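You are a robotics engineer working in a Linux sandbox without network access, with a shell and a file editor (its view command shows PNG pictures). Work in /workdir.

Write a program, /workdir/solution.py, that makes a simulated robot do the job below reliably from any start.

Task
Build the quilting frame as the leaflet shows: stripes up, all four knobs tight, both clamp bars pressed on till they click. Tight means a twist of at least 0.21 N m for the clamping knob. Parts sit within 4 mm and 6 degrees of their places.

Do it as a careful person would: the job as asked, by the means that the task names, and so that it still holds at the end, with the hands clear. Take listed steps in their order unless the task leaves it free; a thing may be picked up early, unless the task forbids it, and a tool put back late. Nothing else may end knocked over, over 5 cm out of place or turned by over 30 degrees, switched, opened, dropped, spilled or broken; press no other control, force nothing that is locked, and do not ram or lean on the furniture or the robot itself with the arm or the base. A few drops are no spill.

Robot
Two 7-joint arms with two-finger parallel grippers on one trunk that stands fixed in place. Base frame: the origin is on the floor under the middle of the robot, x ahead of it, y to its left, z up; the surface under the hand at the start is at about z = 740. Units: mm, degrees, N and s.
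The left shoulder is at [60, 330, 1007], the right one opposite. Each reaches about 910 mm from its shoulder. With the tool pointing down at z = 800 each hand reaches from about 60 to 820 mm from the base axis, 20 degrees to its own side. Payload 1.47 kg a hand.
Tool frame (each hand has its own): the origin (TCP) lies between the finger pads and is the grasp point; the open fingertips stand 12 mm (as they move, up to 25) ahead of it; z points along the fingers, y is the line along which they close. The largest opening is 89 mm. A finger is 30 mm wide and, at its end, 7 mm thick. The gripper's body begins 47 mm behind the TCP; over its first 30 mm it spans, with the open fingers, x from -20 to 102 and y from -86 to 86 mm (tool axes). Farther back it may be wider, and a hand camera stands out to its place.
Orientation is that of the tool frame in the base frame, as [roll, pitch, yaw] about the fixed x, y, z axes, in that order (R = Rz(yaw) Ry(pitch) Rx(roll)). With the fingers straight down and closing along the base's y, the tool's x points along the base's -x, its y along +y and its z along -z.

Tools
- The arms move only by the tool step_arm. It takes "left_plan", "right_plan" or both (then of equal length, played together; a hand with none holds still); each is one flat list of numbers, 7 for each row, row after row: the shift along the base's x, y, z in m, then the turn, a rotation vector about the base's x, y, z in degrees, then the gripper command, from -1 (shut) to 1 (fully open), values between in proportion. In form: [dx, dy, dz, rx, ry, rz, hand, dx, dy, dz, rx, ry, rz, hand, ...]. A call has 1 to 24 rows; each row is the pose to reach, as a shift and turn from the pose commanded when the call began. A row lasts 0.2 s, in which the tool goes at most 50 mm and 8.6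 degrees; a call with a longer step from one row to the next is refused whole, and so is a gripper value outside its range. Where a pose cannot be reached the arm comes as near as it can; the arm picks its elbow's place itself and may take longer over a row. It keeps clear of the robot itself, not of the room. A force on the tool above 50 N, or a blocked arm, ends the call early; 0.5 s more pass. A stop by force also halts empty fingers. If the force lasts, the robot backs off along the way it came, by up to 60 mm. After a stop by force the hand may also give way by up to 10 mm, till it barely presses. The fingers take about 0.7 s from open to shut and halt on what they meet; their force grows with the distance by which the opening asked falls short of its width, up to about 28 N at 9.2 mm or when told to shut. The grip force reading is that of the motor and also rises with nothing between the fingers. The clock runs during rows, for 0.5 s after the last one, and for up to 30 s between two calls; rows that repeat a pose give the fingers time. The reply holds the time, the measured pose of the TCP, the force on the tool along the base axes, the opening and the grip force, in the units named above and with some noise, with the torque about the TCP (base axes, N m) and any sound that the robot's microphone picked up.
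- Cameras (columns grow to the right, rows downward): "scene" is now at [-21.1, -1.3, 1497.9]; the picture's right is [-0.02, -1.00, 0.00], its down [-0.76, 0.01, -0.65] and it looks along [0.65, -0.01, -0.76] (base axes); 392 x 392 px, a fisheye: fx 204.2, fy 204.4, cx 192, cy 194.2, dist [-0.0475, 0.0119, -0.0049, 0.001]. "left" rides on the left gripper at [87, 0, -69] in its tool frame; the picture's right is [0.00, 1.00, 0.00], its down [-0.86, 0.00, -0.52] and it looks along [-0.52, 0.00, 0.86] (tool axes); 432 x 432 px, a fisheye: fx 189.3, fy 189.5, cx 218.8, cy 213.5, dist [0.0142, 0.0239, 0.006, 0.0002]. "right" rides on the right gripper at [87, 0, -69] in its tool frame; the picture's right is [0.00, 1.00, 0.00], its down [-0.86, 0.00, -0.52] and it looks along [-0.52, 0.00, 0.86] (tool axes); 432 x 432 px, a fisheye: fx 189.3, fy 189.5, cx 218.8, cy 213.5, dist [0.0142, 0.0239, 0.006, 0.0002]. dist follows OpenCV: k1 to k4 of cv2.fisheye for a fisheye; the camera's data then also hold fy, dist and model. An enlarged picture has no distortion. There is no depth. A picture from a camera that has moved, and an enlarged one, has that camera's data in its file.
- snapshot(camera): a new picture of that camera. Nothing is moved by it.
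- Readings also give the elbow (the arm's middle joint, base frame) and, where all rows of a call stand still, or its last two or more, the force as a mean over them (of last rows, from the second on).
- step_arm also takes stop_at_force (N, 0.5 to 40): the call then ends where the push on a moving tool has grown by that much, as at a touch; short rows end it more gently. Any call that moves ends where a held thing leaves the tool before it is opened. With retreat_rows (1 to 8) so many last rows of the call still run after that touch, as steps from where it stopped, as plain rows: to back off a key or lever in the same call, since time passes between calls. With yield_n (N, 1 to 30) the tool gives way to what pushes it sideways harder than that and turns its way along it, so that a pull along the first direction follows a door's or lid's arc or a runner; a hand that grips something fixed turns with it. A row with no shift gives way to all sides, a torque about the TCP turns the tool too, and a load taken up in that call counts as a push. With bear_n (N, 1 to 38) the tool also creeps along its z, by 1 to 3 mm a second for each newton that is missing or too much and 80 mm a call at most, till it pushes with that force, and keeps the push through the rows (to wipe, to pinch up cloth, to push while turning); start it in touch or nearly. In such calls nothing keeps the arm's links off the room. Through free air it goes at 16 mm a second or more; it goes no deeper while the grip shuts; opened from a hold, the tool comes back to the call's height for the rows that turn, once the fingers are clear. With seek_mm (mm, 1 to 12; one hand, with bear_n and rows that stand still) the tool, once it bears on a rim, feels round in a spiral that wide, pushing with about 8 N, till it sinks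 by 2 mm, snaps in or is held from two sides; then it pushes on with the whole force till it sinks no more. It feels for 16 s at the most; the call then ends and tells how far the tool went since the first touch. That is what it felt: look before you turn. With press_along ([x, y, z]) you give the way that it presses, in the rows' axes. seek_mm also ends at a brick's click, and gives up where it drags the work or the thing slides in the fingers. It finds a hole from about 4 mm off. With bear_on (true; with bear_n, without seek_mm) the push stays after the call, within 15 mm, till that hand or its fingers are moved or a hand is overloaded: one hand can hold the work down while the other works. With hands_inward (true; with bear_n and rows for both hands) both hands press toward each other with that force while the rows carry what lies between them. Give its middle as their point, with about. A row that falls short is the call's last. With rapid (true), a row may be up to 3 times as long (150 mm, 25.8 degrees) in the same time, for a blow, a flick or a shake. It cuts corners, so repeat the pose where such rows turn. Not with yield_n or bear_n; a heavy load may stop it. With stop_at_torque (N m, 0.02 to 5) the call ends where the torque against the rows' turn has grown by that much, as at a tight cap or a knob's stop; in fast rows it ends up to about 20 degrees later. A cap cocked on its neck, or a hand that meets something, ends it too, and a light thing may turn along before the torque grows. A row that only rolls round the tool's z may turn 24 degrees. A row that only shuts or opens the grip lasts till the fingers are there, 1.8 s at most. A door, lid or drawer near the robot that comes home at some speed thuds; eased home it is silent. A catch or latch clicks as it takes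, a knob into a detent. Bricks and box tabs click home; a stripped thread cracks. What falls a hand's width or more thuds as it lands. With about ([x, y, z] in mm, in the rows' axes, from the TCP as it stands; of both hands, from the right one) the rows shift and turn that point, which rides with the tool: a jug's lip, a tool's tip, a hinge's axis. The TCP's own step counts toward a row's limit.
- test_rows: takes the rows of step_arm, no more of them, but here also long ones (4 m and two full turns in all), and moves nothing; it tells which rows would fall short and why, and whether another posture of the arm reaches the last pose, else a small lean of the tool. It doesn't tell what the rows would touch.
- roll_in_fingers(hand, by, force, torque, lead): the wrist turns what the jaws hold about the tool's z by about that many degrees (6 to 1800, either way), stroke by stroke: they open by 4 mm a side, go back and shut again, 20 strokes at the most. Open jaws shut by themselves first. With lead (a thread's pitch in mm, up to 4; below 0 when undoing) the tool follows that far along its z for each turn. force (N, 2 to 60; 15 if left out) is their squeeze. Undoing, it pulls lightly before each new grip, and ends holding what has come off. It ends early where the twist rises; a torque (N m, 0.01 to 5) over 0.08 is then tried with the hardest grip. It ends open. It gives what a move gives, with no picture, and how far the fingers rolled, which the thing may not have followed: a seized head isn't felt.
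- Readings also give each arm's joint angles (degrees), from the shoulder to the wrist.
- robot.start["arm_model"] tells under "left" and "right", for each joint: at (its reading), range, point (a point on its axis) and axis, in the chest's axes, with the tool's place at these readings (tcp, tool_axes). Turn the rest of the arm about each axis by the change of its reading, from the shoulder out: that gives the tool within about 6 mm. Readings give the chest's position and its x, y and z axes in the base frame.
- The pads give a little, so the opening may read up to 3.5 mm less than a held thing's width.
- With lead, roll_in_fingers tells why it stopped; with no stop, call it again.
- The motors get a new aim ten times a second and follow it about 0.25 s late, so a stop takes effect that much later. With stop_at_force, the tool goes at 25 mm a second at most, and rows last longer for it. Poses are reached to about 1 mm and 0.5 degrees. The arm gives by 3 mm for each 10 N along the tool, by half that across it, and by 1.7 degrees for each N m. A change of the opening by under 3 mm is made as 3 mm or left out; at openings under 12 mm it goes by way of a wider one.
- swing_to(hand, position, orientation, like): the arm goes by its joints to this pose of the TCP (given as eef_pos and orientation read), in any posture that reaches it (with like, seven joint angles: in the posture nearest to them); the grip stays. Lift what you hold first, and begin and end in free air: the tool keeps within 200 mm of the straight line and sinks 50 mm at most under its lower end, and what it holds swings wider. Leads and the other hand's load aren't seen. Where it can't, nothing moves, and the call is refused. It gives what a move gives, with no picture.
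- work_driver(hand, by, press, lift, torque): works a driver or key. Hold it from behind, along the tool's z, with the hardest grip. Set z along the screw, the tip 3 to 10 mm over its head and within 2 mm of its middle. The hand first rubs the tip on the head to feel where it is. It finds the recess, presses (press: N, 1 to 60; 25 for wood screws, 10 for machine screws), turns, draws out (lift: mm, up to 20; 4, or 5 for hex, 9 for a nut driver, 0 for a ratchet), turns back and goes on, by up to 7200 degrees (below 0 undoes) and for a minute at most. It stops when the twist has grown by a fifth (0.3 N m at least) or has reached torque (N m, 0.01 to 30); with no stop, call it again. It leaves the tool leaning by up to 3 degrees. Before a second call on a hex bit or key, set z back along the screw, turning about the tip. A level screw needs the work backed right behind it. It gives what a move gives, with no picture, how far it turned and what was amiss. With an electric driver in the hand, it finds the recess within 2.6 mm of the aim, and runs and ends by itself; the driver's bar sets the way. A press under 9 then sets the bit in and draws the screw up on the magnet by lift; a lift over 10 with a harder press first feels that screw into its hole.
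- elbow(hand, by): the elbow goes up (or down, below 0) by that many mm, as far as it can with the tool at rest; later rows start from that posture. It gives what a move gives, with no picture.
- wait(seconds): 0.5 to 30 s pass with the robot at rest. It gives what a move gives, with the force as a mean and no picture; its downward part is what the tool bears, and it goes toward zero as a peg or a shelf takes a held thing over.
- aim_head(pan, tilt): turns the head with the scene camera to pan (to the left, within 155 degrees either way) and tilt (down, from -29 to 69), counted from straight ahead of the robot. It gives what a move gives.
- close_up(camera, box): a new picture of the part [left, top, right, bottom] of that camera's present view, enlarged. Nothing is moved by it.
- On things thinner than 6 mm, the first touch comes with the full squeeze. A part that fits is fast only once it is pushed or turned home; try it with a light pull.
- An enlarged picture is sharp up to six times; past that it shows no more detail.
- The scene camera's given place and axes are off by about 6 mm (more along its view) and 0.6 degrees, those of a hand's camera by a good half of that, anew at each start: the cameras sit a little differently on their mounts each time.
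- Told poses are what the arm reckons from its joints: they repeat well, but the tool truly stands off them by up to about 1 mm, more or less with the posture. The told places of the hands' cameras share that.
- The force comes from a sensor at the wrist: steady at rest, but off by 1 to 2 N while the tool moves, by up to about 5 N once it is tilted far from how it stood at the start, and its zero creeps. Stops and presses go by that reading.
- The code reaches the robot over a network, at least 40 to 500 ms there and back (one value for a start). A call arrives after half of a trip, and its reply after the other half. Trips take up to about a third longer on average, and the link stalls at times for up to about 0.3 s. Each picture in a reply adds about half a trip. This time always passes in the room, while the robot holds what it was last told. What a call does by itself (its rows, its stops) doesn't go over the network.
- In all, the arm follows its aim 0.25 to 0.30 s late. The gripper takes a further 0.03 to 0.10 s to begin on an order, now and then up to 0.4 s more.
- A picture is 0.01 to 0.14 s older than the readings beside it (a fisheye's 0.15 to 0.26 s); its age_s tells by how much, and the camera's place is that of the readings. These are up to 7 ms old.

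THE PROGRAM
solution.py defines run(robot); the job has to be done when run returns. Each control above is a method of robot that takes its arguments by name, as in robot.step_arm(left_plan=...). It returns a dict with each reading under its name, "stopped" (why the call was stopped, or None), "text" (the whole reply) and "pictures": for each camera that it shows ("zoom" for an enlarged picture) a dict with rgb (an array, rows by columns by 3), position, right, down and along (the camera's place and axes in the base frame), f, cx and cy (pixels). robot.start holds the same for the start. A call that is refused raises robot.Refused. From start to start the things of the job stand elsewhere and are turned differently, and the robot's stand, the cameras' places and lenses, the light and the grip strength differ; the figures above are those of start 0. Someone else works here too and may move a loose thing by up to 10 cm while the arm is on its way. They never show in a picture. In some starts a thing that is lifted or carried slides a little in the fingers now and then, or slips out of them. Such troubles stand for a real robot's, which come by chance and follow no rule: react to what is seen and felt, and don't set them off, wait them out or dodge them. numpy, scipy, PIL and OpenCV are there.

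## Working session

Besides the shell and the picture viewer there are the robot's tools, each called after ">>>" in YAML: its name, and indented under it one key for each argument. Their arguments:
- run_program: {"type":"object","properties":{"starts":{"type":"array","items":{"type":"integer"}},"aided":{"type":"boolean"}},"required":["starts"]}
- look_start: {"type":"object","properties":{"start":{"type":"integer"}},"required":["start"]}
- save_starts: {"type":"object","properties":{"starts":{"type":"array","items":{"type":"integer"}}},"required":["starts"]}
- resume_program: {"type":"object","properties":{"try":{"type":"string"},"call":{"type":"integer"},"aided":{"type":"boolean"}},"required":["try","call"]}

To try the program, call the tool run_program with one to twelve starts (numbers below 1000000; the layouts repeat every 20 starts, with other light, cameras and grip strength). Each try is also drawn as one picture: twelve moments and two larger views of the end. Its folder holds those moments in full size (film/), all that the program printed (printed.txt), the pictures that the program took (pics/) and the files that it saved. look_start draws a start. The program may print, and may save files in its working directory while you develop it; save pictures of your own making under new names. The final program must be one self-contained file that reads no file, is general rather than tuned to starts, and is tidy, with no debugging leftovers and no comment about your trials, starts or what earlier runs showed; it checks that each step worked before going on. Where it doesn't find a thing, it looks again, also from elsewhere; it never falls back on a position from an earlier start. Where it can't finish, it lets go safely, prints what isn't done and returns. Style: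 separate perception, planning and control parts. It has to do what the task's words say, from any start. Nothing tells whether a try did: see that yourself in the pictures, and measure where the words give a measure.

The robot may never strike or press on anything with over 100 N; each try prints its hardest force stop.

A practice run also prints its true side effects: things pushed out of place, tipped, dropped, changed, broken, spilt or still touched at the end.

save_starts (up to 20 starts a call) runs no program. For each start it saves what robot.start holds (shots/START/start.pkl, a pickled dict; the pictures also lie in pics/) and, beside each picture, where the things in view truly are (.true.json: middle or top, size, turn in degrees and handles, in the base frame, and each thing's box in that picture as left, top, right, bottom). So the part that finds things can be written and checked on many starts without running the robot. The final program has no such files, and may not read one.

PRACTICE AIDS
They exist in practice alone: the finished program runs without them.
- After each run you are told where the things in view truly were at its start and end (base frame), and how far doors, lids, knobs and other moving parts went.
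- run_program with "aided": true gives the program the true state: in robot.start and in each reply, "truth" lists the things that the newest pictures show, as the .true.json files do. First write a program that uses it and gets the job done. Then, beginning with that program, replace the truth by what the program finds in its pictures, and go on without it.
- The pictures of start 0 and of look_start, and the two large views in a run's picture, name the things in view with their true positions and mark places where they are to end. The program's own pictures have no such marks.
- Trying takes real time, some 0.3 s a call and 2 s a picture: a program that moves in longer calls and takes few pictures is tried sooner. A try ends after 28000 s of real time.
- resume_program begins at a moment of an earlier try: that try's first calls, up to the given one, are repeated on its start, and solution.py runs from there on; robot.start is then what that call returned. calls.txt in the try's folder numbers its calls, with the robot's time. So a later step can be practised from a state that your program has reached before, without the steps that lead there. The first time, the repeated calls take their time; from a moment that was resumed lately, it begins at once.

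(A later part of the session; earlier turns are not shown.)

>>> run_program:
  starts: [405,409,410,411,412,413,414,415,416,417,418,419]

```text
start 405: the program ran to its end; ended at 1463 s after 1032 calls; force stops 0; side effects: none; picture: runs/037_start405/film.png
truly, at the start (base frame, mm): frame base middle [518.0, -37.0, 759.0], turned -89.0 degrees; frame leg middle [576.0, 153.0, 802.0], turned -89.0 degrees; frame leg middle [580.0, -227.0, 802.0], turned -89.0 degrees; frame leg middle [501.0, 152.0, 802.0], turned -89.0 degrees; frame leg middle [505.0, -228.0, 802.0], turned -89.0 degrees; short rail middle [566.0, 221.0, 754.0], turned 175.0 degrees; striped long rail middle [470.0, 272.0, 754.0], turned 1.0 degrees; short rail middle [516.0, -287.0, 754.0], turned 1.0 degrees; striped long rail middle [542.0, -336.0, 754.0], turned -177.0 degrees; clamping knob middle [307.0, -117.0, 753.0], turned -69.0 degrees; clamping knob middle [376.0, -47.0, 756.0], turned 151.0 degrees; clamping knob middle [322.0, -51.0, 756.0], turned -90.0 degrees; clamping knob middle [334.0, -229.0, 756.0], turned -169.0 degrees; clamp bar middle [489.0, 370.0, 756.0], turned 161.0 degrees; clamp bar middle [501.0, -458.0, 751.0], turned 177.0 degrees; red project board middle [473.0, -38.0, 744.0], turned -89.0 degrees
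truly, at the end (base frame, mm): frame base middle [519.0, -37.0, 759.0], turned -90.0 degrees; frame leg middle [591.0, 79.0, 808.0], turned -91.0 degrees; frame leg middle [592.0, -151.0, 808.0], turned -91.0 degrees; frame leg middle [446.0, 77.0, 808.0], turned -90.0 degrees; frame leg middle [448.0, -152.0, 808.0], turned -91.0 degrees; short rail middle [518.0, 78.0, 835.0], turned -179.0 degrees; striped long rail middle [447.0, -38.0, 847.0], turned -90.0 degrees; short rail middle [520.0, -152.0, 835.0], turned 1.0 degrees; striped long rail middle [591.0, -36.0, 847.0], turned -90.0 degrees; clamping knob middle [448.0, -152.0, 861.0], turned 118.0 degrees; clamping knob middle [591.0, 79.0, 861.0], turned 32.0 degrees; clamping knob middle [446.0, 77.0, 861.0], turned 38.0 degrees; clamping knob middle [592.0, -151.0, 861.0], turned -45.0 degrees; clamp bar middle [447.0, -38.0, 855.0], turned 90.0 degrees; clamp bar middle [591.0, -36.0, 855.0], turned 90.0 degrees; bar rest middle [489.0, 337.0, 755.0], turned -89.0 degrees
Setback: a short rail is not where it was.
Setback: the right hand has no way to take a short rail.
Setback: the long rail has left the fingers.
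Setback: the long rail has left the fingers.
The quilting frame is built.

start 409: the program ran to its end; ended at 1196 s after 803 calls; force stops 0; side effects: none; picture: runs/037_start409/film.png
truly, at the start (base frame, mm): frame base middle [516.0, -103.0, 759.0], turned -92.0 degrees; frame leg middle [581.0, 86.0, 802.0], turned -92.0 degrees; frame leg middle [571.0, -294.0, 802.0], turned -92.0 degrees; frame leg middle [506.0, 88.0, 802.0], turned -92.0 degrees; frame leg middle [496.0, -292.0, 802.0], turned -92.0 degrees; short rail middle [518.0, 147.0, 754.0], turned -2.0 degrees; striped long rail middle [480.0, 208.0, 754.0], turned -2.0 degrees; short rail middle [505.0, -352.0, 754.0], turned -2.0 degrees; striped long rail middle [463.0, -411.0, 754.0], turned -2.0 degrees; clamping knob middle [325.0, -6.0, 756.0], turned 43.0 degrees; clamping knob middle [330.0, 90.0, 756.0], turned -14.0 degrees; clamping knob middle [414.0, -304.0, 756.0], turned 133.0 degrees; clamping knob middle [324.0, -207.0, 756.0], turned 31.0 degrees; clamp bar middle [537.0, 327.0, 750.0], turned 16.0 degrees; clamp bar middle [459.0, -543.0, 748.0], turned -164.0 degrees; red project board middle [471.0, -102.0, 744.0], turned -92.0 degrees
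truly, at the end (base frame, mm): frame base middle [518.0, -103.0, 759.0], turned -92.0 degrees; frame leg middle [594.0, 10.0, 808.0], turned -94.0 degrees; frame leg middle [586.0, -220.0, 808.0], turned -91.0 degrees; frame leg middle [450.0, 14.0, 808.0], turned -92.0 degrees; frame leg middle [443.0, -216.0, 808.0], turned -93.0 degrees; short rail middle [521.0, 13.0, 835.0], turned -1.0 degrees; striped long rail middle [446.0, -101.0, 847.0], turned -92.0 degrees; short rail middle [514.0, -219.0, 835.0], turned -2.0 degrees; striped long rail middle [590.0, -106.0, 847.0], turned 88.0 degrees; clamping knob middle [450.0, 14.0, 861.0], turned 163.0 degrees; clamping knob middle [594.0, 10.0, 861.0], turned 115.0 degrees; clamping knob middle [586.0, -220.0, 861.0], turned -110.0 degrees; clamping knob middle [443.0, -216.0, 861.0], turned 136.0 degrees; clamp bar middle [446.0, -101.0, 855.0], turned -92.0 degrees; clamp bar middle [590.0, -106.0, 855.0], turned 88.0 degrees; bar rest middle [481.0, -477.0, 755.0], turned -92.0 degrees
The quilting frame is built.

start 410: the program ran to its end; ended at 1346 s after 807 calls; force stops 0; side effects: none; picture: runs/037_start410/film.png
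truly, at the start (base frame, mm): frame base middle [563.0, -45.0, 759.0], turned -90.0 degrees; frame leg middle [622.0, 146.0, 802.0], turned -90.0 degrees; frame leg middle [624.0, -234.0, 802.0], turned -90.0 degrees; frame leg middle [547.0, 145.0, 802.0], turned -90.0 degrees; frame leg middle [549.0, -235.0, 802.0], turned -90.0 degrees; short rail middle [557.0, 205.0, 754.0], turned 0.0 degrees; striped long rail middle [590.0, 259.0, 754.0], turned 2.0 degrees; short rail middle [546.0, -297.0, 754.0], turned -177.0 degrees; striped long rail middle [520.0, -355.0, 754.0], turned 0.0 degrees; clamping knob middle [375.0, -70.0, 756.0], turned 31.0 degrees; clamping knob middle [386.0, -305.0, 756.0], turned 111.0 degrees; clamping knob middle [446.0, -220.0, 756.0], turned -21.0 degrees; clamping knob middle [364.0, 39.0, 756.0], turned 60.0 degrees; clamp bar middle [524.0, 312.0, 764.0], turned 177.0 degrees; clamp bar middle [445.0, -436.0, 762.0], turned 13.0 degrees; red project board middle [518.0, -45.0, 744.0], turned -90.0 degrees
truly, at the end (base frame, mm): frame base middle [564.0, -45.0, 759.0], turned -90.0 degrees; frame leg middle [636.0, 70.0, 808.0], turned -92.0 degrees; frame leg middle [636.0, -160.0, 808.0], turned -92.0 degrees; frame leg middle [492.0, 70.0, 808.0], turned -91.0 degrees; frame leg middle [492.0, -160.0, 808.0], turned -91.0 degrees; short rail middle [563.0, 70.0, 835.0], turned 0.0 degrees; striped long rail middle [635.0, -44.0, 847.0], turned -90.0 degrees; short rail middle [564.0, -159.0, 835.0], turned 180.0 degrees; striped long rail middle [491.0, -45.0, 847.0], turned 90.0 degrees; clamping knob middle [635.0, 70.0, 861.0], turned 167.0 degrees; clamping knob middle [636.0, -160.0, 861.0], turned -135.0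 degrees; clamping knob middle [492.0, -160.0, 861.0], turned -141.0 degrees; clamping knob middle [492.0, 70.0, 861.0], turned -175.0 degrees; clamp bar middle [635.0, -44.0, 855.0], turned 90.0 degrees; clamp bar middle [491.0, -45.0, 855.0], turned 90.0 degrees; bar rest middle [535.0, 330.0, 755.0], turned -90.0 degrees
Setback: a knob is not where it was.
The quilting frame is built.

start 411: the program ran to its end; ended at 1197 s after 838 calls; force stops 0; side effects: none; picture: runs/037_start411/film.png
truly, at the start (base frame, mm): frame base middle [415.0, -82.0, 759.0], turned -88.0 degrees; frame leg middle [468.0, 110.0, 802.0], turned -88.0 degrees; frame leg middle [482.0, -270.0, 802.0], turned -88.0 degrees; frame leg middle [393.0, 107.0, 802.0], turned -88.0 degrees; frame leg middle [407.0, -273.0, 802.0], turned -88.0 degrees; short rail middle [401.0, 167.0, 754.0], turned 2.0 degrees; striped long rail middle [358.0, 226.0, 754.0], turned 2.0 degrees; short rail middle [419.0, -332.0, 754.0], turned 2.0 degrees; striped long rail middle [382.0, -394.0, 754.0], turned 2.0 degrees; clamping knob middle [275.0, -2.0, 756.0], turned -70.0 degrees; clamping knob middle [241.0, 121.0, 756.0], turned -42.0 degrees; clamping knob middle [217.0, -128.0, 756.0], turned 33.0 degrees; clamping knob middle [240.0, -208.0, 756.0], turned 142.0 degrees; clamp bar middle [483.0, 297.0, 758.0], turned -11.0 degrees; clamp bar middle [463.0, -494.0, 756.0], turned 134.0 degrees; bar rest middle [376.0, 292.0, 755.0], turned -88.0 degrees
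truly, at the end (base frame, mm): frame base middle [417.0, -81.0, 759.0], turned -88.0 degrees; frame leg middle [485.0, 36.0, 808.0], turned -89.0 degrees; frame leg middle [492.0, -193.0, 808.0], turned -89.0 degrees; frame leg middle [341.0, 31.0, 808.0], turned -178.0 degrees; frame leg middle [349.0, -198.0, 808.0], turned -90.0 degrees; short rail middle [413.0, 33.0, 835.0], turned 2.0 degrees; striped long rail middle [489.0, -79.0, 847.0], turned -88.0 degrees; short rail middle [420.0, -196.0, 835.0], turned 2.0 degrees; striped long rail middle [345.0, -84.0, 847.0], turned 92.0 degrees; clamping knob middle [485.0, 36.0, 861.0], turned 171.0 degrees; clamping knob middle [341.0, 31.0, 861.0], turned 55.0 degrees; clamping knob middle [349.0, -198.0, 861.0], turned 168.0 degrees; clamping knob middle [492.0, -193.0, 861.0], turned -97.0 degrees; clamp bar middle [489.0, -79.0, 855.0], turned -88.0 degrees; clamp bar middle [345.0, -84.0, 855.0], turned -88.0 degrees; bar rest middle [376.0, 292.0, 755.0], turned -88.0 degrees
Setback: a knob is not where it was.
The quilting frame is built.

start 412: the program ran to its end; ended at 1191 s after 841 calls; force stops 0; side effects: none; picture: runs/037_start412/film.png
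truly, at the start (base frame, mm): frame base middle [505.0, -18.0, 759.0], turned -89.0 degrees; frame leg middle [563.0, 172.0, 802.0], turned -89.0 degrees; frame leg middle [567.0, -208.0, 802.0], turned -89.0 degrees; frame leg middle [488.0, 171.0, 802.0], turned -89.0 degrees; frame leg middle [492.0, -209.0, 802.0], turned -89.0 degrees; short rail middle [497.0, 232.0, 754.0], turned 1.0 degrees; striped long rail middle [457.0, 291.0, 754.0], turned 1.0 degrees; short rail middle [502.0, -268.0, 754.0], turned 1.0 degrees; striped long rail middle [463.0, -329.0, 754.0], turned 1.0 degrees; clamping knob middle [350.0, 146.0, 756.0], turned -110.0 degrees; clamping knob middle [327.0, -114.0, 756.0], turned -21.0 degrees; clamping knob middle [369.0, 197.0, 756.0], turned 167.0 degrees; clamping knob middle [319.0, -285.0, 756.0], turned 178.0 degrees; clamp bar middle [422.0, 360.0, 764.0], turned -18.0 degrees; clamp bar middle [553.0, -392.0, 764.0], turned -13.0 degrees; red project board middle [460.0, -19.0, 744.0], turned -89.0 degrees
truly, at the end (base frame, mm): frame base middle [506.0, -18.0, 759.0], turned -89.0 degrees; frame leg middle [577.0, 97.0, 808.0], turned -91.0 degrees; frame leg middle [579.0, -133.0, 808.0], turned -91.0 degrees; frame leg middle [433.0, 96.0, 808.0], turned -91.0 degrees; frame leg middle [435.0, -134.0, 808.0], turned -91.0 degrees; short rail middle [504.0, 96.0, 835.0], turned 1.0 degrees; striped long rail middle [433.0, -19.0, 847.0], turned -90.0 degrees; short rail middle [506.0, -134.0, 835.0], turned 0.0 degrees; striped long rail middle [577.0, -18.0, 847.0], turned 90.0 degrees; clamping knob middle [433.0, 96.0, 861.0], turned -29.0 degrees; clamping knob middle [435.0, -134.0, 861.0], turned 82.0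 degrees; clamping knob middle [577.0, 97.0, 861.0], turned -78.0 degrees; clamping knob middle [579.0, -133.0, 861.0], turned -64.0 degrees; clamp bar middle [433.0, -19.0, 855.0], turned -90.0 degrees; clamp bar middle [577.0, -18.0, 855.0], turned 90.0 degrees; bar rest middle [476.0, 356.0, 755.0], turned -89.0 degrees
The quilting frame is built.

start 413: the program ran to its end; ended at 1427 s after 924 calls; force stops 0; side effects: none; picture: runs/037_start413/film.png
truly, at the start (base frame, mm): frame base middle [423.0, -163.0, 759.0], turned -89.0 degrees; frame leg middle [480.0, 28.0, 802.0], turned -89.0 degrees; frame leg middle [486.0, -352.0, 802.0], turned -89.0 degrees; frame leg middle [405.0, 27.0, 802.0], turned -89.0 degrees; frame leg middle [411.0, -353.0, 802.0], turned -89.0 degrees; short rail middle [456.0, 95.0, 754.0], turned -5.0 degrees; striped long rail middle [262.0, 183.0, 754.0], turned 91.0 degrees; short rail middle [315.0, -415.0, 754.0], turned -5.0 degrees; striped long rail middle [383.0, -473.0, 754.0], turned 1.0 degrees; clamping knob middle [299.0, -208.0, 756.0], turned -7.0 degrees; clamping knob middle [211.0, -21.0, 753.0], turned -93.0 degrees; clamping knob middle [214.0, -274.0, 753.0], turned -87.0 degrees; clamping knob middle [266.0, -131.0, 756.0], turned 86.0 degrees; clamp bar middle [500.0, 225.0, 758.0], turned -174.0 degrees; clamp bar middle [478.0, -577.0, 754.0], turned -135.0 degrees; red project board middle [378.0, -164.0, 744.0], turned -89.0 degrees
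truly, at the end (base frame, mm): frame base middle [423.0, -161.0, 759.0], turned -90.0 degrees; frame leg middle [495.0, -46.0, 808.0], turned -91.0 degrees; frame leg middle [495.0, -276.0, 808.0], turned -91.0 degrees; frame leg middle [350.0, -47.0, 808.0], turned -180.0 degrees; frame leg middle [352.0, -277.0, 808.0], turned -91.0 degrees; short rail middle [423.0, -46.0, 835.0], turned 1.0 degrees; striped long rail middle [352.0, -162.0, 847.0], turned 90.0 degrees; short rail middle [423.0, -276.0, 835.0], turned 0.0 degrees; striped long rail middle [495.0, -161.0, 847.0], turned 90.0 degrees; clamping knob middle [495.0, -46.0, 861.0], turned 20.0 degrees; clamping knob middle [350.0, -47.0, 861.0], turned 79.0 degrees; clamping knob middle [495.0, -276.0, 861.0], turned 140.0 degrees; clamping knob middle [352.0, -277.0, 861.0], turned 35.0 degrees; clamp bar middle [352.0, -162.0, 855.0], turned 90.0 degrees; clamp bar middle [495.0, -161.0, 855.0], turned -90.0 degrees; bar rest middle [404.0, -538.0, 755.0], turned -89.0 degrees
The quilting frame is built.

start 414: the program ran to its end; ended at 1150 s after 812 calls; force stops 0; side effects: none; picture: runs/037_start414/film.png
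truly, at the start (base frame, mm): frame base middle [418.0, -52.0, 759.0], turned -90.0 degrees; frame leg middle [478.0, 138.0, 802.0], turned -90.0 degrees; frame leg middle [478.0, -242.0, 802.0], turned -90.0 degrees; frame leg middle [403.0, 138.0, 802.0], turned -90.0 degrees; frame leg middle [403.0, -242.0, 802.0], turned -90.0 degrees; short rail middle [413.0, 198.0, 754.0], turned 0.0 degrees; striped long rail middle [373.0, 258.0, 754.0], turned 0.0 degrees; short rail middle [413.0, -302.0, 754.0], turned 0.0 degrees; striped long rail middle [374.0, -362.0, 754.0], turned 0.0 degrees; clamping knob middle [243.0, -24.0, 756.0], turned -166.0 degrees; clamping knob middle [233.0, 200.0, 756.0], turned -102.0 degrees; clamping knob middle [254.0, 60.0, 756.0], turned 137.0 degrees; clamping knob middle [249.0, -219.0, 756.0], turned -45.0 degrees; clamp bar middle [452.0, 368.0, 756.0], turned 81.0 degrees; clamp bar middle [373.0, -452.0, 757.0], turned -38.0 degrees; red project board middle [373.0, -52.0, 744.0], turned -90.0 degrees
truly, at the end (base frame, mm): frame base middle [420.0, -51.0, 759.0], turned -90.0 degrees; frame leg middle [491.0, 64.0, 808.0], turned -91.0 degrees; frame leg middle [492.0, -166.0, 808.0], turned -91.0 degrees; frame leg middle [347.0, 63.0, 808.0], turned -91.0 degrees; frame leg middle [348.0, -167.0, 808.0], turned -91.0 degrees; short rail middle [419.0, 64.0, 835.0], turned 0.0 degrees; striped long rail middle [347.0, -52.0, 847.0], turned -90.0 degrees; short rail middle [420.0, -167.0, 835.0], turned 0.0 degrees; striped long rail middle [491.0, -52.0, 847.0], turned 90.0 degrees; clamping knob middle [492.0, -166.0, 861.0], turned -81.0 degrees; clamping knob middle [491.0, 64.0, 861.0], turned -35.0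 degrees; clamping knob middle [347.0, 63.0, 861.0], turned -25.0 degrees; clamping knob middle [348.0, -167.0, 861.0], turned 43.0 degrees; clamp bar middle [491.0, -52.0, 855.0], turned -90.0 degrees; clamp bar middle [347.0, -52.0, 855.0], turned 90.0 degrees; bar rest middle [392.0, -427.0, 755.0], turned -90.0 degrees
Setback: a knob is not where it was.
The quilting frame is built.

start 415: the program ran to its end; ended at 1433 s after 805 calls; force stops 0; side effects: none; picture: runs/037_start415/film.png
truly, at the start (base frame, mm): frame base middle [564.0, -71.0, 759.0], turned -89.0 degrees; frame leg middle [621.0, 120.0, 802.0], turned -89.0 degrees; frame leg middle [627.0, -260.0, 802.0], turned -89.0 degrees; frame leg middle [546.0, 118.0, 802.0], turned -89.0 degrees; frame leg middle [552.0, -261.0, 802.0], turned -89.0 degrees; short rail middle [555.0, 179.0, 754.0], turned 1.0 degrees; striped long rail middle [590.0, 229.0, 754.0], turned 177.0 degrees; short rail middle [563.0, -321.0, 754.0], turned 1.0 degrees; striped long rail middle [524.0, -382.0, 754.0], turned 1.0 degrees; clamping knob middle [411.0, 96.0, 756.0], turned 177.0 degrees; clamping knob middle [390.0, 150.0, 756.0], turned -49.0 degrees; clamping knob middle [412.0, -306.0, 756.0], turned 90.0 degrees; clamping knob middle [435.0, -163.0, 756.0], turned 93.0 degrees; clamp bar middle [614.0, 346.0, 757.0], turned -15.0 degrees; clamp bar middle [565.0, -480.0, 757.0], turned -147.0 degrees; bar rest middle [533.0, 303.0, 755.0], turned -89.0 degrees
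truly, at the end (base frame, mm): frame base middle [565.0, -71.0, 759.0], turned -89.0 degrees; frame leg middle [636.0, 45.0, 808.0], turned -91.0 degrees; frame leg middle [638.0, -185.0, 808.0], turned -91.0 degrees; frame leg middle [491.0, 43.0, 808.0], turned -91.0 degrees; frame leg middle [494.0, -187.0, 808.0], turned -90.0 degrees; short rail middle [563.0, 44.0, 835.0], turned 1.0 degrees; striped long rail middle [492.0, -73.0, 847.0], turned 91.0 degrees; short rail middle [566.0, -187.0, 835.0], turned 1.0 degrees; striped long rail middle [636.0, -71.0, 847.0], turned 91.0 degrees; clamping knob middle [491.0, 43.0, 861.0], turned -95.0 degrees; clamping knob middle [636.0, 45.0, 861.0], turned 67.0 degrees; clamping knob middle [638.0, -185.0, 861.0], turned -135.0 degrees; clamping knob middle [494.0, -187.0, 861.0], turned 66.0 degrees; clamp bar middle [492.0, -73.0, 855.0], turned 91.0 degrees; clamp bar middle [636.0, -71.0, 855.0], turned -89.0 degrees; bar rest middle [533.0, 303.0, 755.0], turned -89.0 degrees
The quilting frame is built.

start 416: the program ran to its end; ended at 1287 s after 853 calls; force stops 0; side effects: none; picture: runs/037_start416/film.png
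truly, at the start (base frame, mm): frame base middle [558.0, -169.0, 759.0], turned -88.0 degrees; frame leg middle [612.0, 23.0, 802.0], turned -88.0 degrees; frame leg middle [624.0, -357.0, 802.0], turned -88.0 degrees; frame leg middle [537.0, 20.0, 802.0], turned -88.0 degrees; frame leg middle [550.0, -360.0, 802.0], turned -88.0 degrees; short rail middle [545.0, 81.0, 754.0], turned 2.0 degrees; striped long rail middle [503.0, 139.0, 754.0], turned 2.0 degrees; short rail middle [561.0, -419.0, 754.0], turned 2.0 degrees; striped long rail middle [523.0, -480.0, 754.0], turned 2.0 degrees; clamping knob middle [495.0, 31.0, 756.0], turned -61.0 degrees; clamping knob middle [367.0, -203.0, 756.0], turned -92.0 degrees; clamping knob middle [485.0, -375.0, 756.0], turned -92.0 degrees; clamping knob middle [372.0, -112.0, 756.0], turned 103.0 degrees; clamp bar middle [553.0, 257.0, 750.0], turned -174.0 degrees; clamp bar middle [546.0, -545.0, 764.0], turned 2.0 degrees; bar rest middle [521.0, 205.0, 755.0], turned -88.0 degrees
truly, at the end (base frame, mm): frame base middle [560.0, -168.0, 759.0], turned -88.0 degrees; frame leg middle [628.0, -51.0, 808.0], turned -90.0 degrees; frame leg middle [635.0, -281.0, 808.0], turned -90.0 degrees; frame leg middle [484.0, -56.0, 808.0], turned -89.0 degrees; frame leg middle [491.0, -286.0, 808.0], turned -89.0 degrees; short rail middle [555.0, -54.0, 835.0], turned 2.0 degrees; striped long rail middle [487.0, -171.0, 847.0], turned 92.0 degrees; short rail middle [564.0, -284.0, 835.0], turned 2.0 degrees; striped long rail middle [631.0, -166.0, 847.0], turned 92.0 degrees; clamping knob middle [628.0, -51.0, 861.0], turned 48.0 degrees; clamping knob middle [491.0, -286.0, 861.0], turned 7.0 degrees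; clamping knob middle [635.0, -281.0, 861.0], turned 74.0 degrees; clamping knob middle [484.0, -56.0, 861.0], turned -170.0 degrees; clamp bar middle [487.0, -171.0, 855.0], turned 92.0 degrees; clamp bar middle [631.0, -166.0, 855.0], turned 92.0 degrees; bar rest middle [546.0, -545.0, 755.0], turned -88.0 degrees
Setback: a long rail is not where it was.
The quilting frame is built.

start 417: the program ran to its end; ended at 1480 s after 809 calls; force stops 0; side effects: none; picture: runs/037_start417/film.png
truly, at the start (base frame, mm): frame base middle [563.0, -80.0, 759.0], turned -91.0 degrees; frame leg middle [625.0, 109.0, 802.0], turned -91.0 degrees; frame leg middle [621.0, -271.0, 802.0], turned -91.0 degrees; frame leg middle [550.0, 110.0, 802.0], turned -91.0 degrees; frame leg middle [546.0, -270.0, 802.0], turned -91.0 degrees; short rail middle [500.0, 171.0, 754.0], turned -6.0 degrees; striped long rail middle [521.0, 231.0, 754.0], turned -1.0 degrees; short rail middle [555.0, -330.0, 754.0], turned -1.0 degrees; striped long rail middle [602.0, -511.0, 746.0], turned 2.0 degrees; clamping knob middle [407.0, -274.0, 756.0], turned 56.0 degrees; clamping knob middle [376.0, -157.0, 756.0], turned 83.0 degrees; clamping knob middle [473.0, -270.0, 756.0], turned -172.0 degrees; clamping knob middle [411.0, -334.0, 756.0], turned 27.0 degrees; clamp bar middle [475.0, 347.0, 756.0], turned 127.0 degrees; clamp bar middle [547.0, -396.0, 758.0], turned 10.0 degrees; red project board middle [518.0, -79.0, 744.0], turned -91.0 degrees
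truly, at the end (base frame, mm): frame base middle [564.0, -80.0, 759.0], turned -91.0 degrees; frame leg middle [637.0, 35.0, 808.0], turned -92.0 degrees; frame leg middle [634.0, -196.0, 808.0], turned -92.0 degrees; frame leg middle [493.0, 36.0, 808.0], turned -93.0 degrees; frame leg middle [490.0, -194.0, 808.0], turned -92.0 degrees; short rail middle [565.0, 35.0, 835.0], turned 0.0 degrees; striped long rail middle [492.0, -79.0, 847.0], turned -91.0 degrees; short rail middle [562.0, -194.0, 835.0], turned -1.0 degrees; striped long rail middle [635.0, -81.0, 847.0], turned 89.0 degrees; clamping knob middle [637.0, 35.0, 861.0], turned -174.0 degrees; clamping knob middle [493.0, 36.0, 861.0], turned -168.0 degrees; clamping knob middle [634.0, -196.0, 861.0], turned 32.0 degrees; clamping knob middle [490.0, -194.0, 861.0], turned 171.0 degrees; clamp bar middle [492.0, -79.0, 855.0], turned 89.0 degrees; clamp bar middle [635.0, -81.0, 855.0], turned 89.0 degrees; bar rest middle [534.0, -455.0, 755.0], turned -91.0 degrees
The quilting frame is built.

start 418: the program ran to its end; ended at 1262 s after 850 calls; force stops 0; side effects: none; picture: runs/037_start418/film.png
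truly, at the start (base frame, mm): frame base middle [468.0, 30.0, 759.0], turned -89.0 degrees; frame leg middle [526.0, 220.0, 802.0], turned -89.0 degrees; frame leg middle [530.0, -160.0, 802.0], turned -89.0 degrees; frame leg middle [451.0, 219.0, 802.0], turned -89.0 degrees; frame leg middle [455.0, -161.0, 802.0], turned -89.0 degrees; short rail middle [409.0, 277.0, 754.0], turned 180.0 degrees; striped long rail middle [531.0, 336.0, 754.0], turned 0.0 degrees; short rail middle [465.0, -221.0, 754.0], turned 1.0 degrees; striped long rail middle [426.0, -281.0, 754.0], turned 1.0 degrees; clamping knob middle [248.0, 106.0, 755.0], turned 84.0 degrees; clamping knob middle [386.0, -158.0, 756.0], turned 103.0 degrees; clamping knob middle [340.0, 177.0, 756.0], turned 105.0 degrees; clamping knob middle [319.0, -169.0, 756.0], turned -90.0 degrees; clamp bar middle [472.0, 449.0, 750.0], turned -177.0 degrees; clamp bar middle [476.0, -337.0, 763.0], turned 165.0 degrees; bar rest middle [439.0, 404.0, 755.0], turned -89.0 degrees
truly, at the end (base frame, mm): frame base middle [469.0, 31.0, 759.0], turned -90.0 degrees; frame leg middle [540.0, 147.0, 808.0], turned -91.0 degrees; frame leg middle [541.0, -83.0, 808.0], turned -91.0 degrees; frame leg middle [396.0, 146.0, 808.0], turned -91.0 degrees; frame leg middle [397.0, -84.0, 808.0], turned -91.0 degrees; short rail middle [468.0, 146.0, 835.0], turned -180.0 degrees; striped long rail middle [540.0, 31.0, 847.0], turned -90.0 degrees; short rail middle [468.0, -84.0, 835.0], turned 0.0 degrees; striped long rail middle [397.0, 30.0, 847.0], turned 90.0 degrees; clamping knob middle [540.0, 147.0, 861.0], turned -86.0 degrees; clamping knob middle [541.0, -83.0, 861.0], turned -34.0 degrees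; clamping knob middle [396.0, 146.0, 861.0], turned 57.0 degrees; clamping knob middle [397.0, -84.0, 861.0], turned 57.0 degrees; clamp bar middle [397.0, 30.0, 855.0], turned 90.0 degrees; clamp bar middle [540.0, 31.0, 855.0], turned -90.0 degrees; bar rest middle [439.0, 404.0, 755.0], turned -89.0 degrees
The quilting frame is built.

start 419: the program ran to its end; ended at 1133 s after 823 calls; force stops 0; side effects: none; picture: runs/037_start419/film.png
truly, at the start (base frame, mm): frame base middle [473.0, -128.0, 759.0], turned -90.0 degrees; frame leg middle [533.0, 62.0, 802.0], turned -90.0 degrees; frame leg middle [533.0, -318.0, 802.0], turned -90.0 degrees; frame leg middle [458.0, 62.0, 802.0], turned -90.0 degrees; frame leg middle [458.0, -318.0, 802.0], turned -90.0 degrees; short rail middle [527.0, 131.0, 754.0], turned -8.0 degrees; striped long rail middle [428.0, 182.0, 754.0], turned 0.0 degrees; short rail middle [468.0, -378.0, 754.0], turned 0.0 degrees; striped long rail middle [428.0, -438.0, 754.0], turned 0.0 degrees; clamping knob middle [265.0, -82.0, 753.0], turned 144.0 degrees; clamping knob middle [326.0, -350.0, 756.0], turned 118.0 degrees; clamping knob middle [264.0, -212.0, 752.0], turned -58.0 degrees; clamping knob middle [341.0, -104.0, 756.0], turned -44.0 degrees; clamp bar middle [522.0, 262.0, 764.0], turned -18.0 degrees; clamp bar middle [388.0, -547.0, 759.0], turned 123.0 degrees; bar rest middle [448.0, 247.0, 755.0], turned -90.0 degrees
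truly, at the end (base frame, mm): frame base middle [473.0, -126.0, 759.0], turned -90.0 degrees; frame leg middle [545.0, -10.0, 808.0], turned -91.0 degrees; frame leg middle [546.0, -240.0, 808.0], turned -91.0 degrees; frame leg middle [401.0, -11.0, 808.0], turned -90.0 degrees; frame leg middle [402.0, -241.0, 808.0], turned -91.0 degrees; short rail middle [473.0, -11.0, 835.0], turned 0.0 degrees; striped long rail middle [402.0, -126.0, 847.0], turned -90.0 degrees; short rail middle [474.0, -241.0, 835.0], turned 0.0 degrees; striped long rail middle [546.0, -125.0, 847.0], turned 90.0 degrees; clamping knob middle [401.0, -11.0, 861.0], turned -44.0 degrees; clamping knob middle [402.0, -241.0, 861.0], turned -113.0 degrees; clamping knob middle [545.0, -10.0, 861.0], turned 126.0 degrees; clamping knob middle [546.0, -240.0, 861.0], turned -77.0 degrees; clamp bar middle [402.0, -126.0, 855.0], turned -90.0 degrees; clamp bar middle [546.0, -125.0, 855.0], turned -90.0 degrees; bar rest middle [449.0, -503.0, 755.0], turned -90.0 degrees
The quilting frame is built.
```

```bash
cd /workdir && cmp solution.py runs/037_start405/solution.py && echo "solution.py is the tested file" && python3 - <<'E'
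import glob, os, cv2, numpy as np
ims = []
for d in sorted(glob.glob('runs/037_start*')):
    fs = sorted(glob.glob(d + '/pics/*_zoom.png'), key=lambda f: int(os.path.basename(f).split('_')[0]))[-2:]
    for f in fs:
        im = cv2.imread(f); im = (255 * (cv2.resize(im, (256, 256), interpolation=cv2.INTER_AREA) / 255) ** 0.75).astype(np.uint8)
        cv2.putText(im, d[-3:], (3, 16), 0, 0.55, (0, 255, 255), 2); ims.append(im)
cv2.imwrite('end_views.png', np.vstack([np.hstack(ims[i:i + 6]) for i in range(0, 24, 6)]))
E
```

```text
solution.py is the tested file
```

View /workdir/end_views.png

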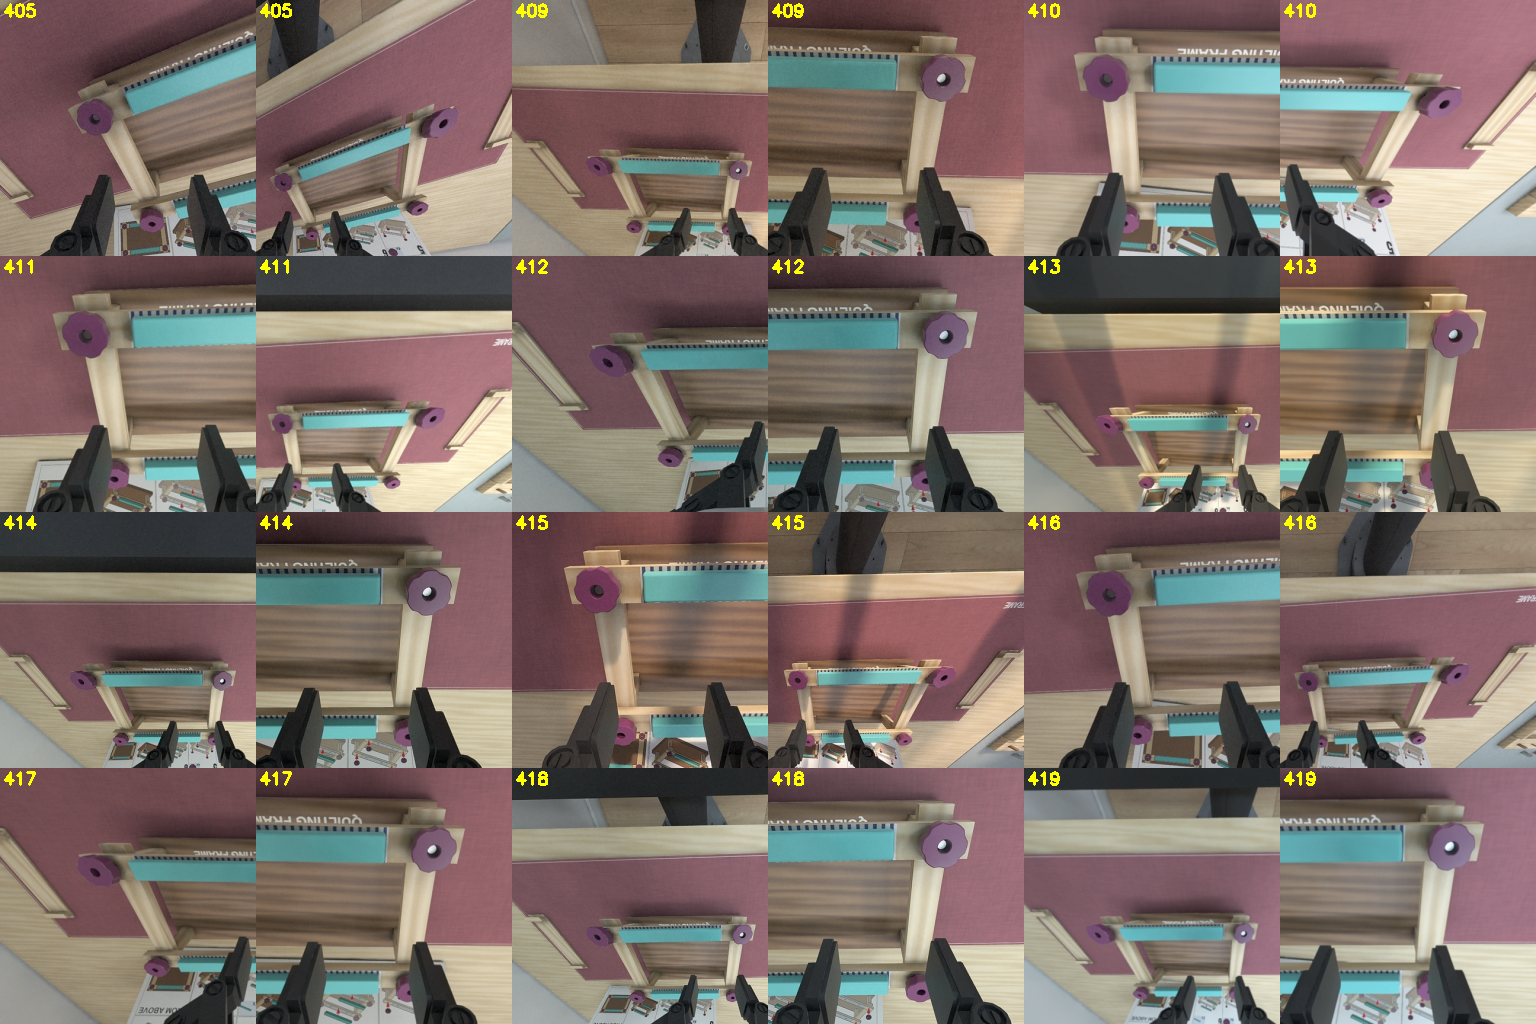

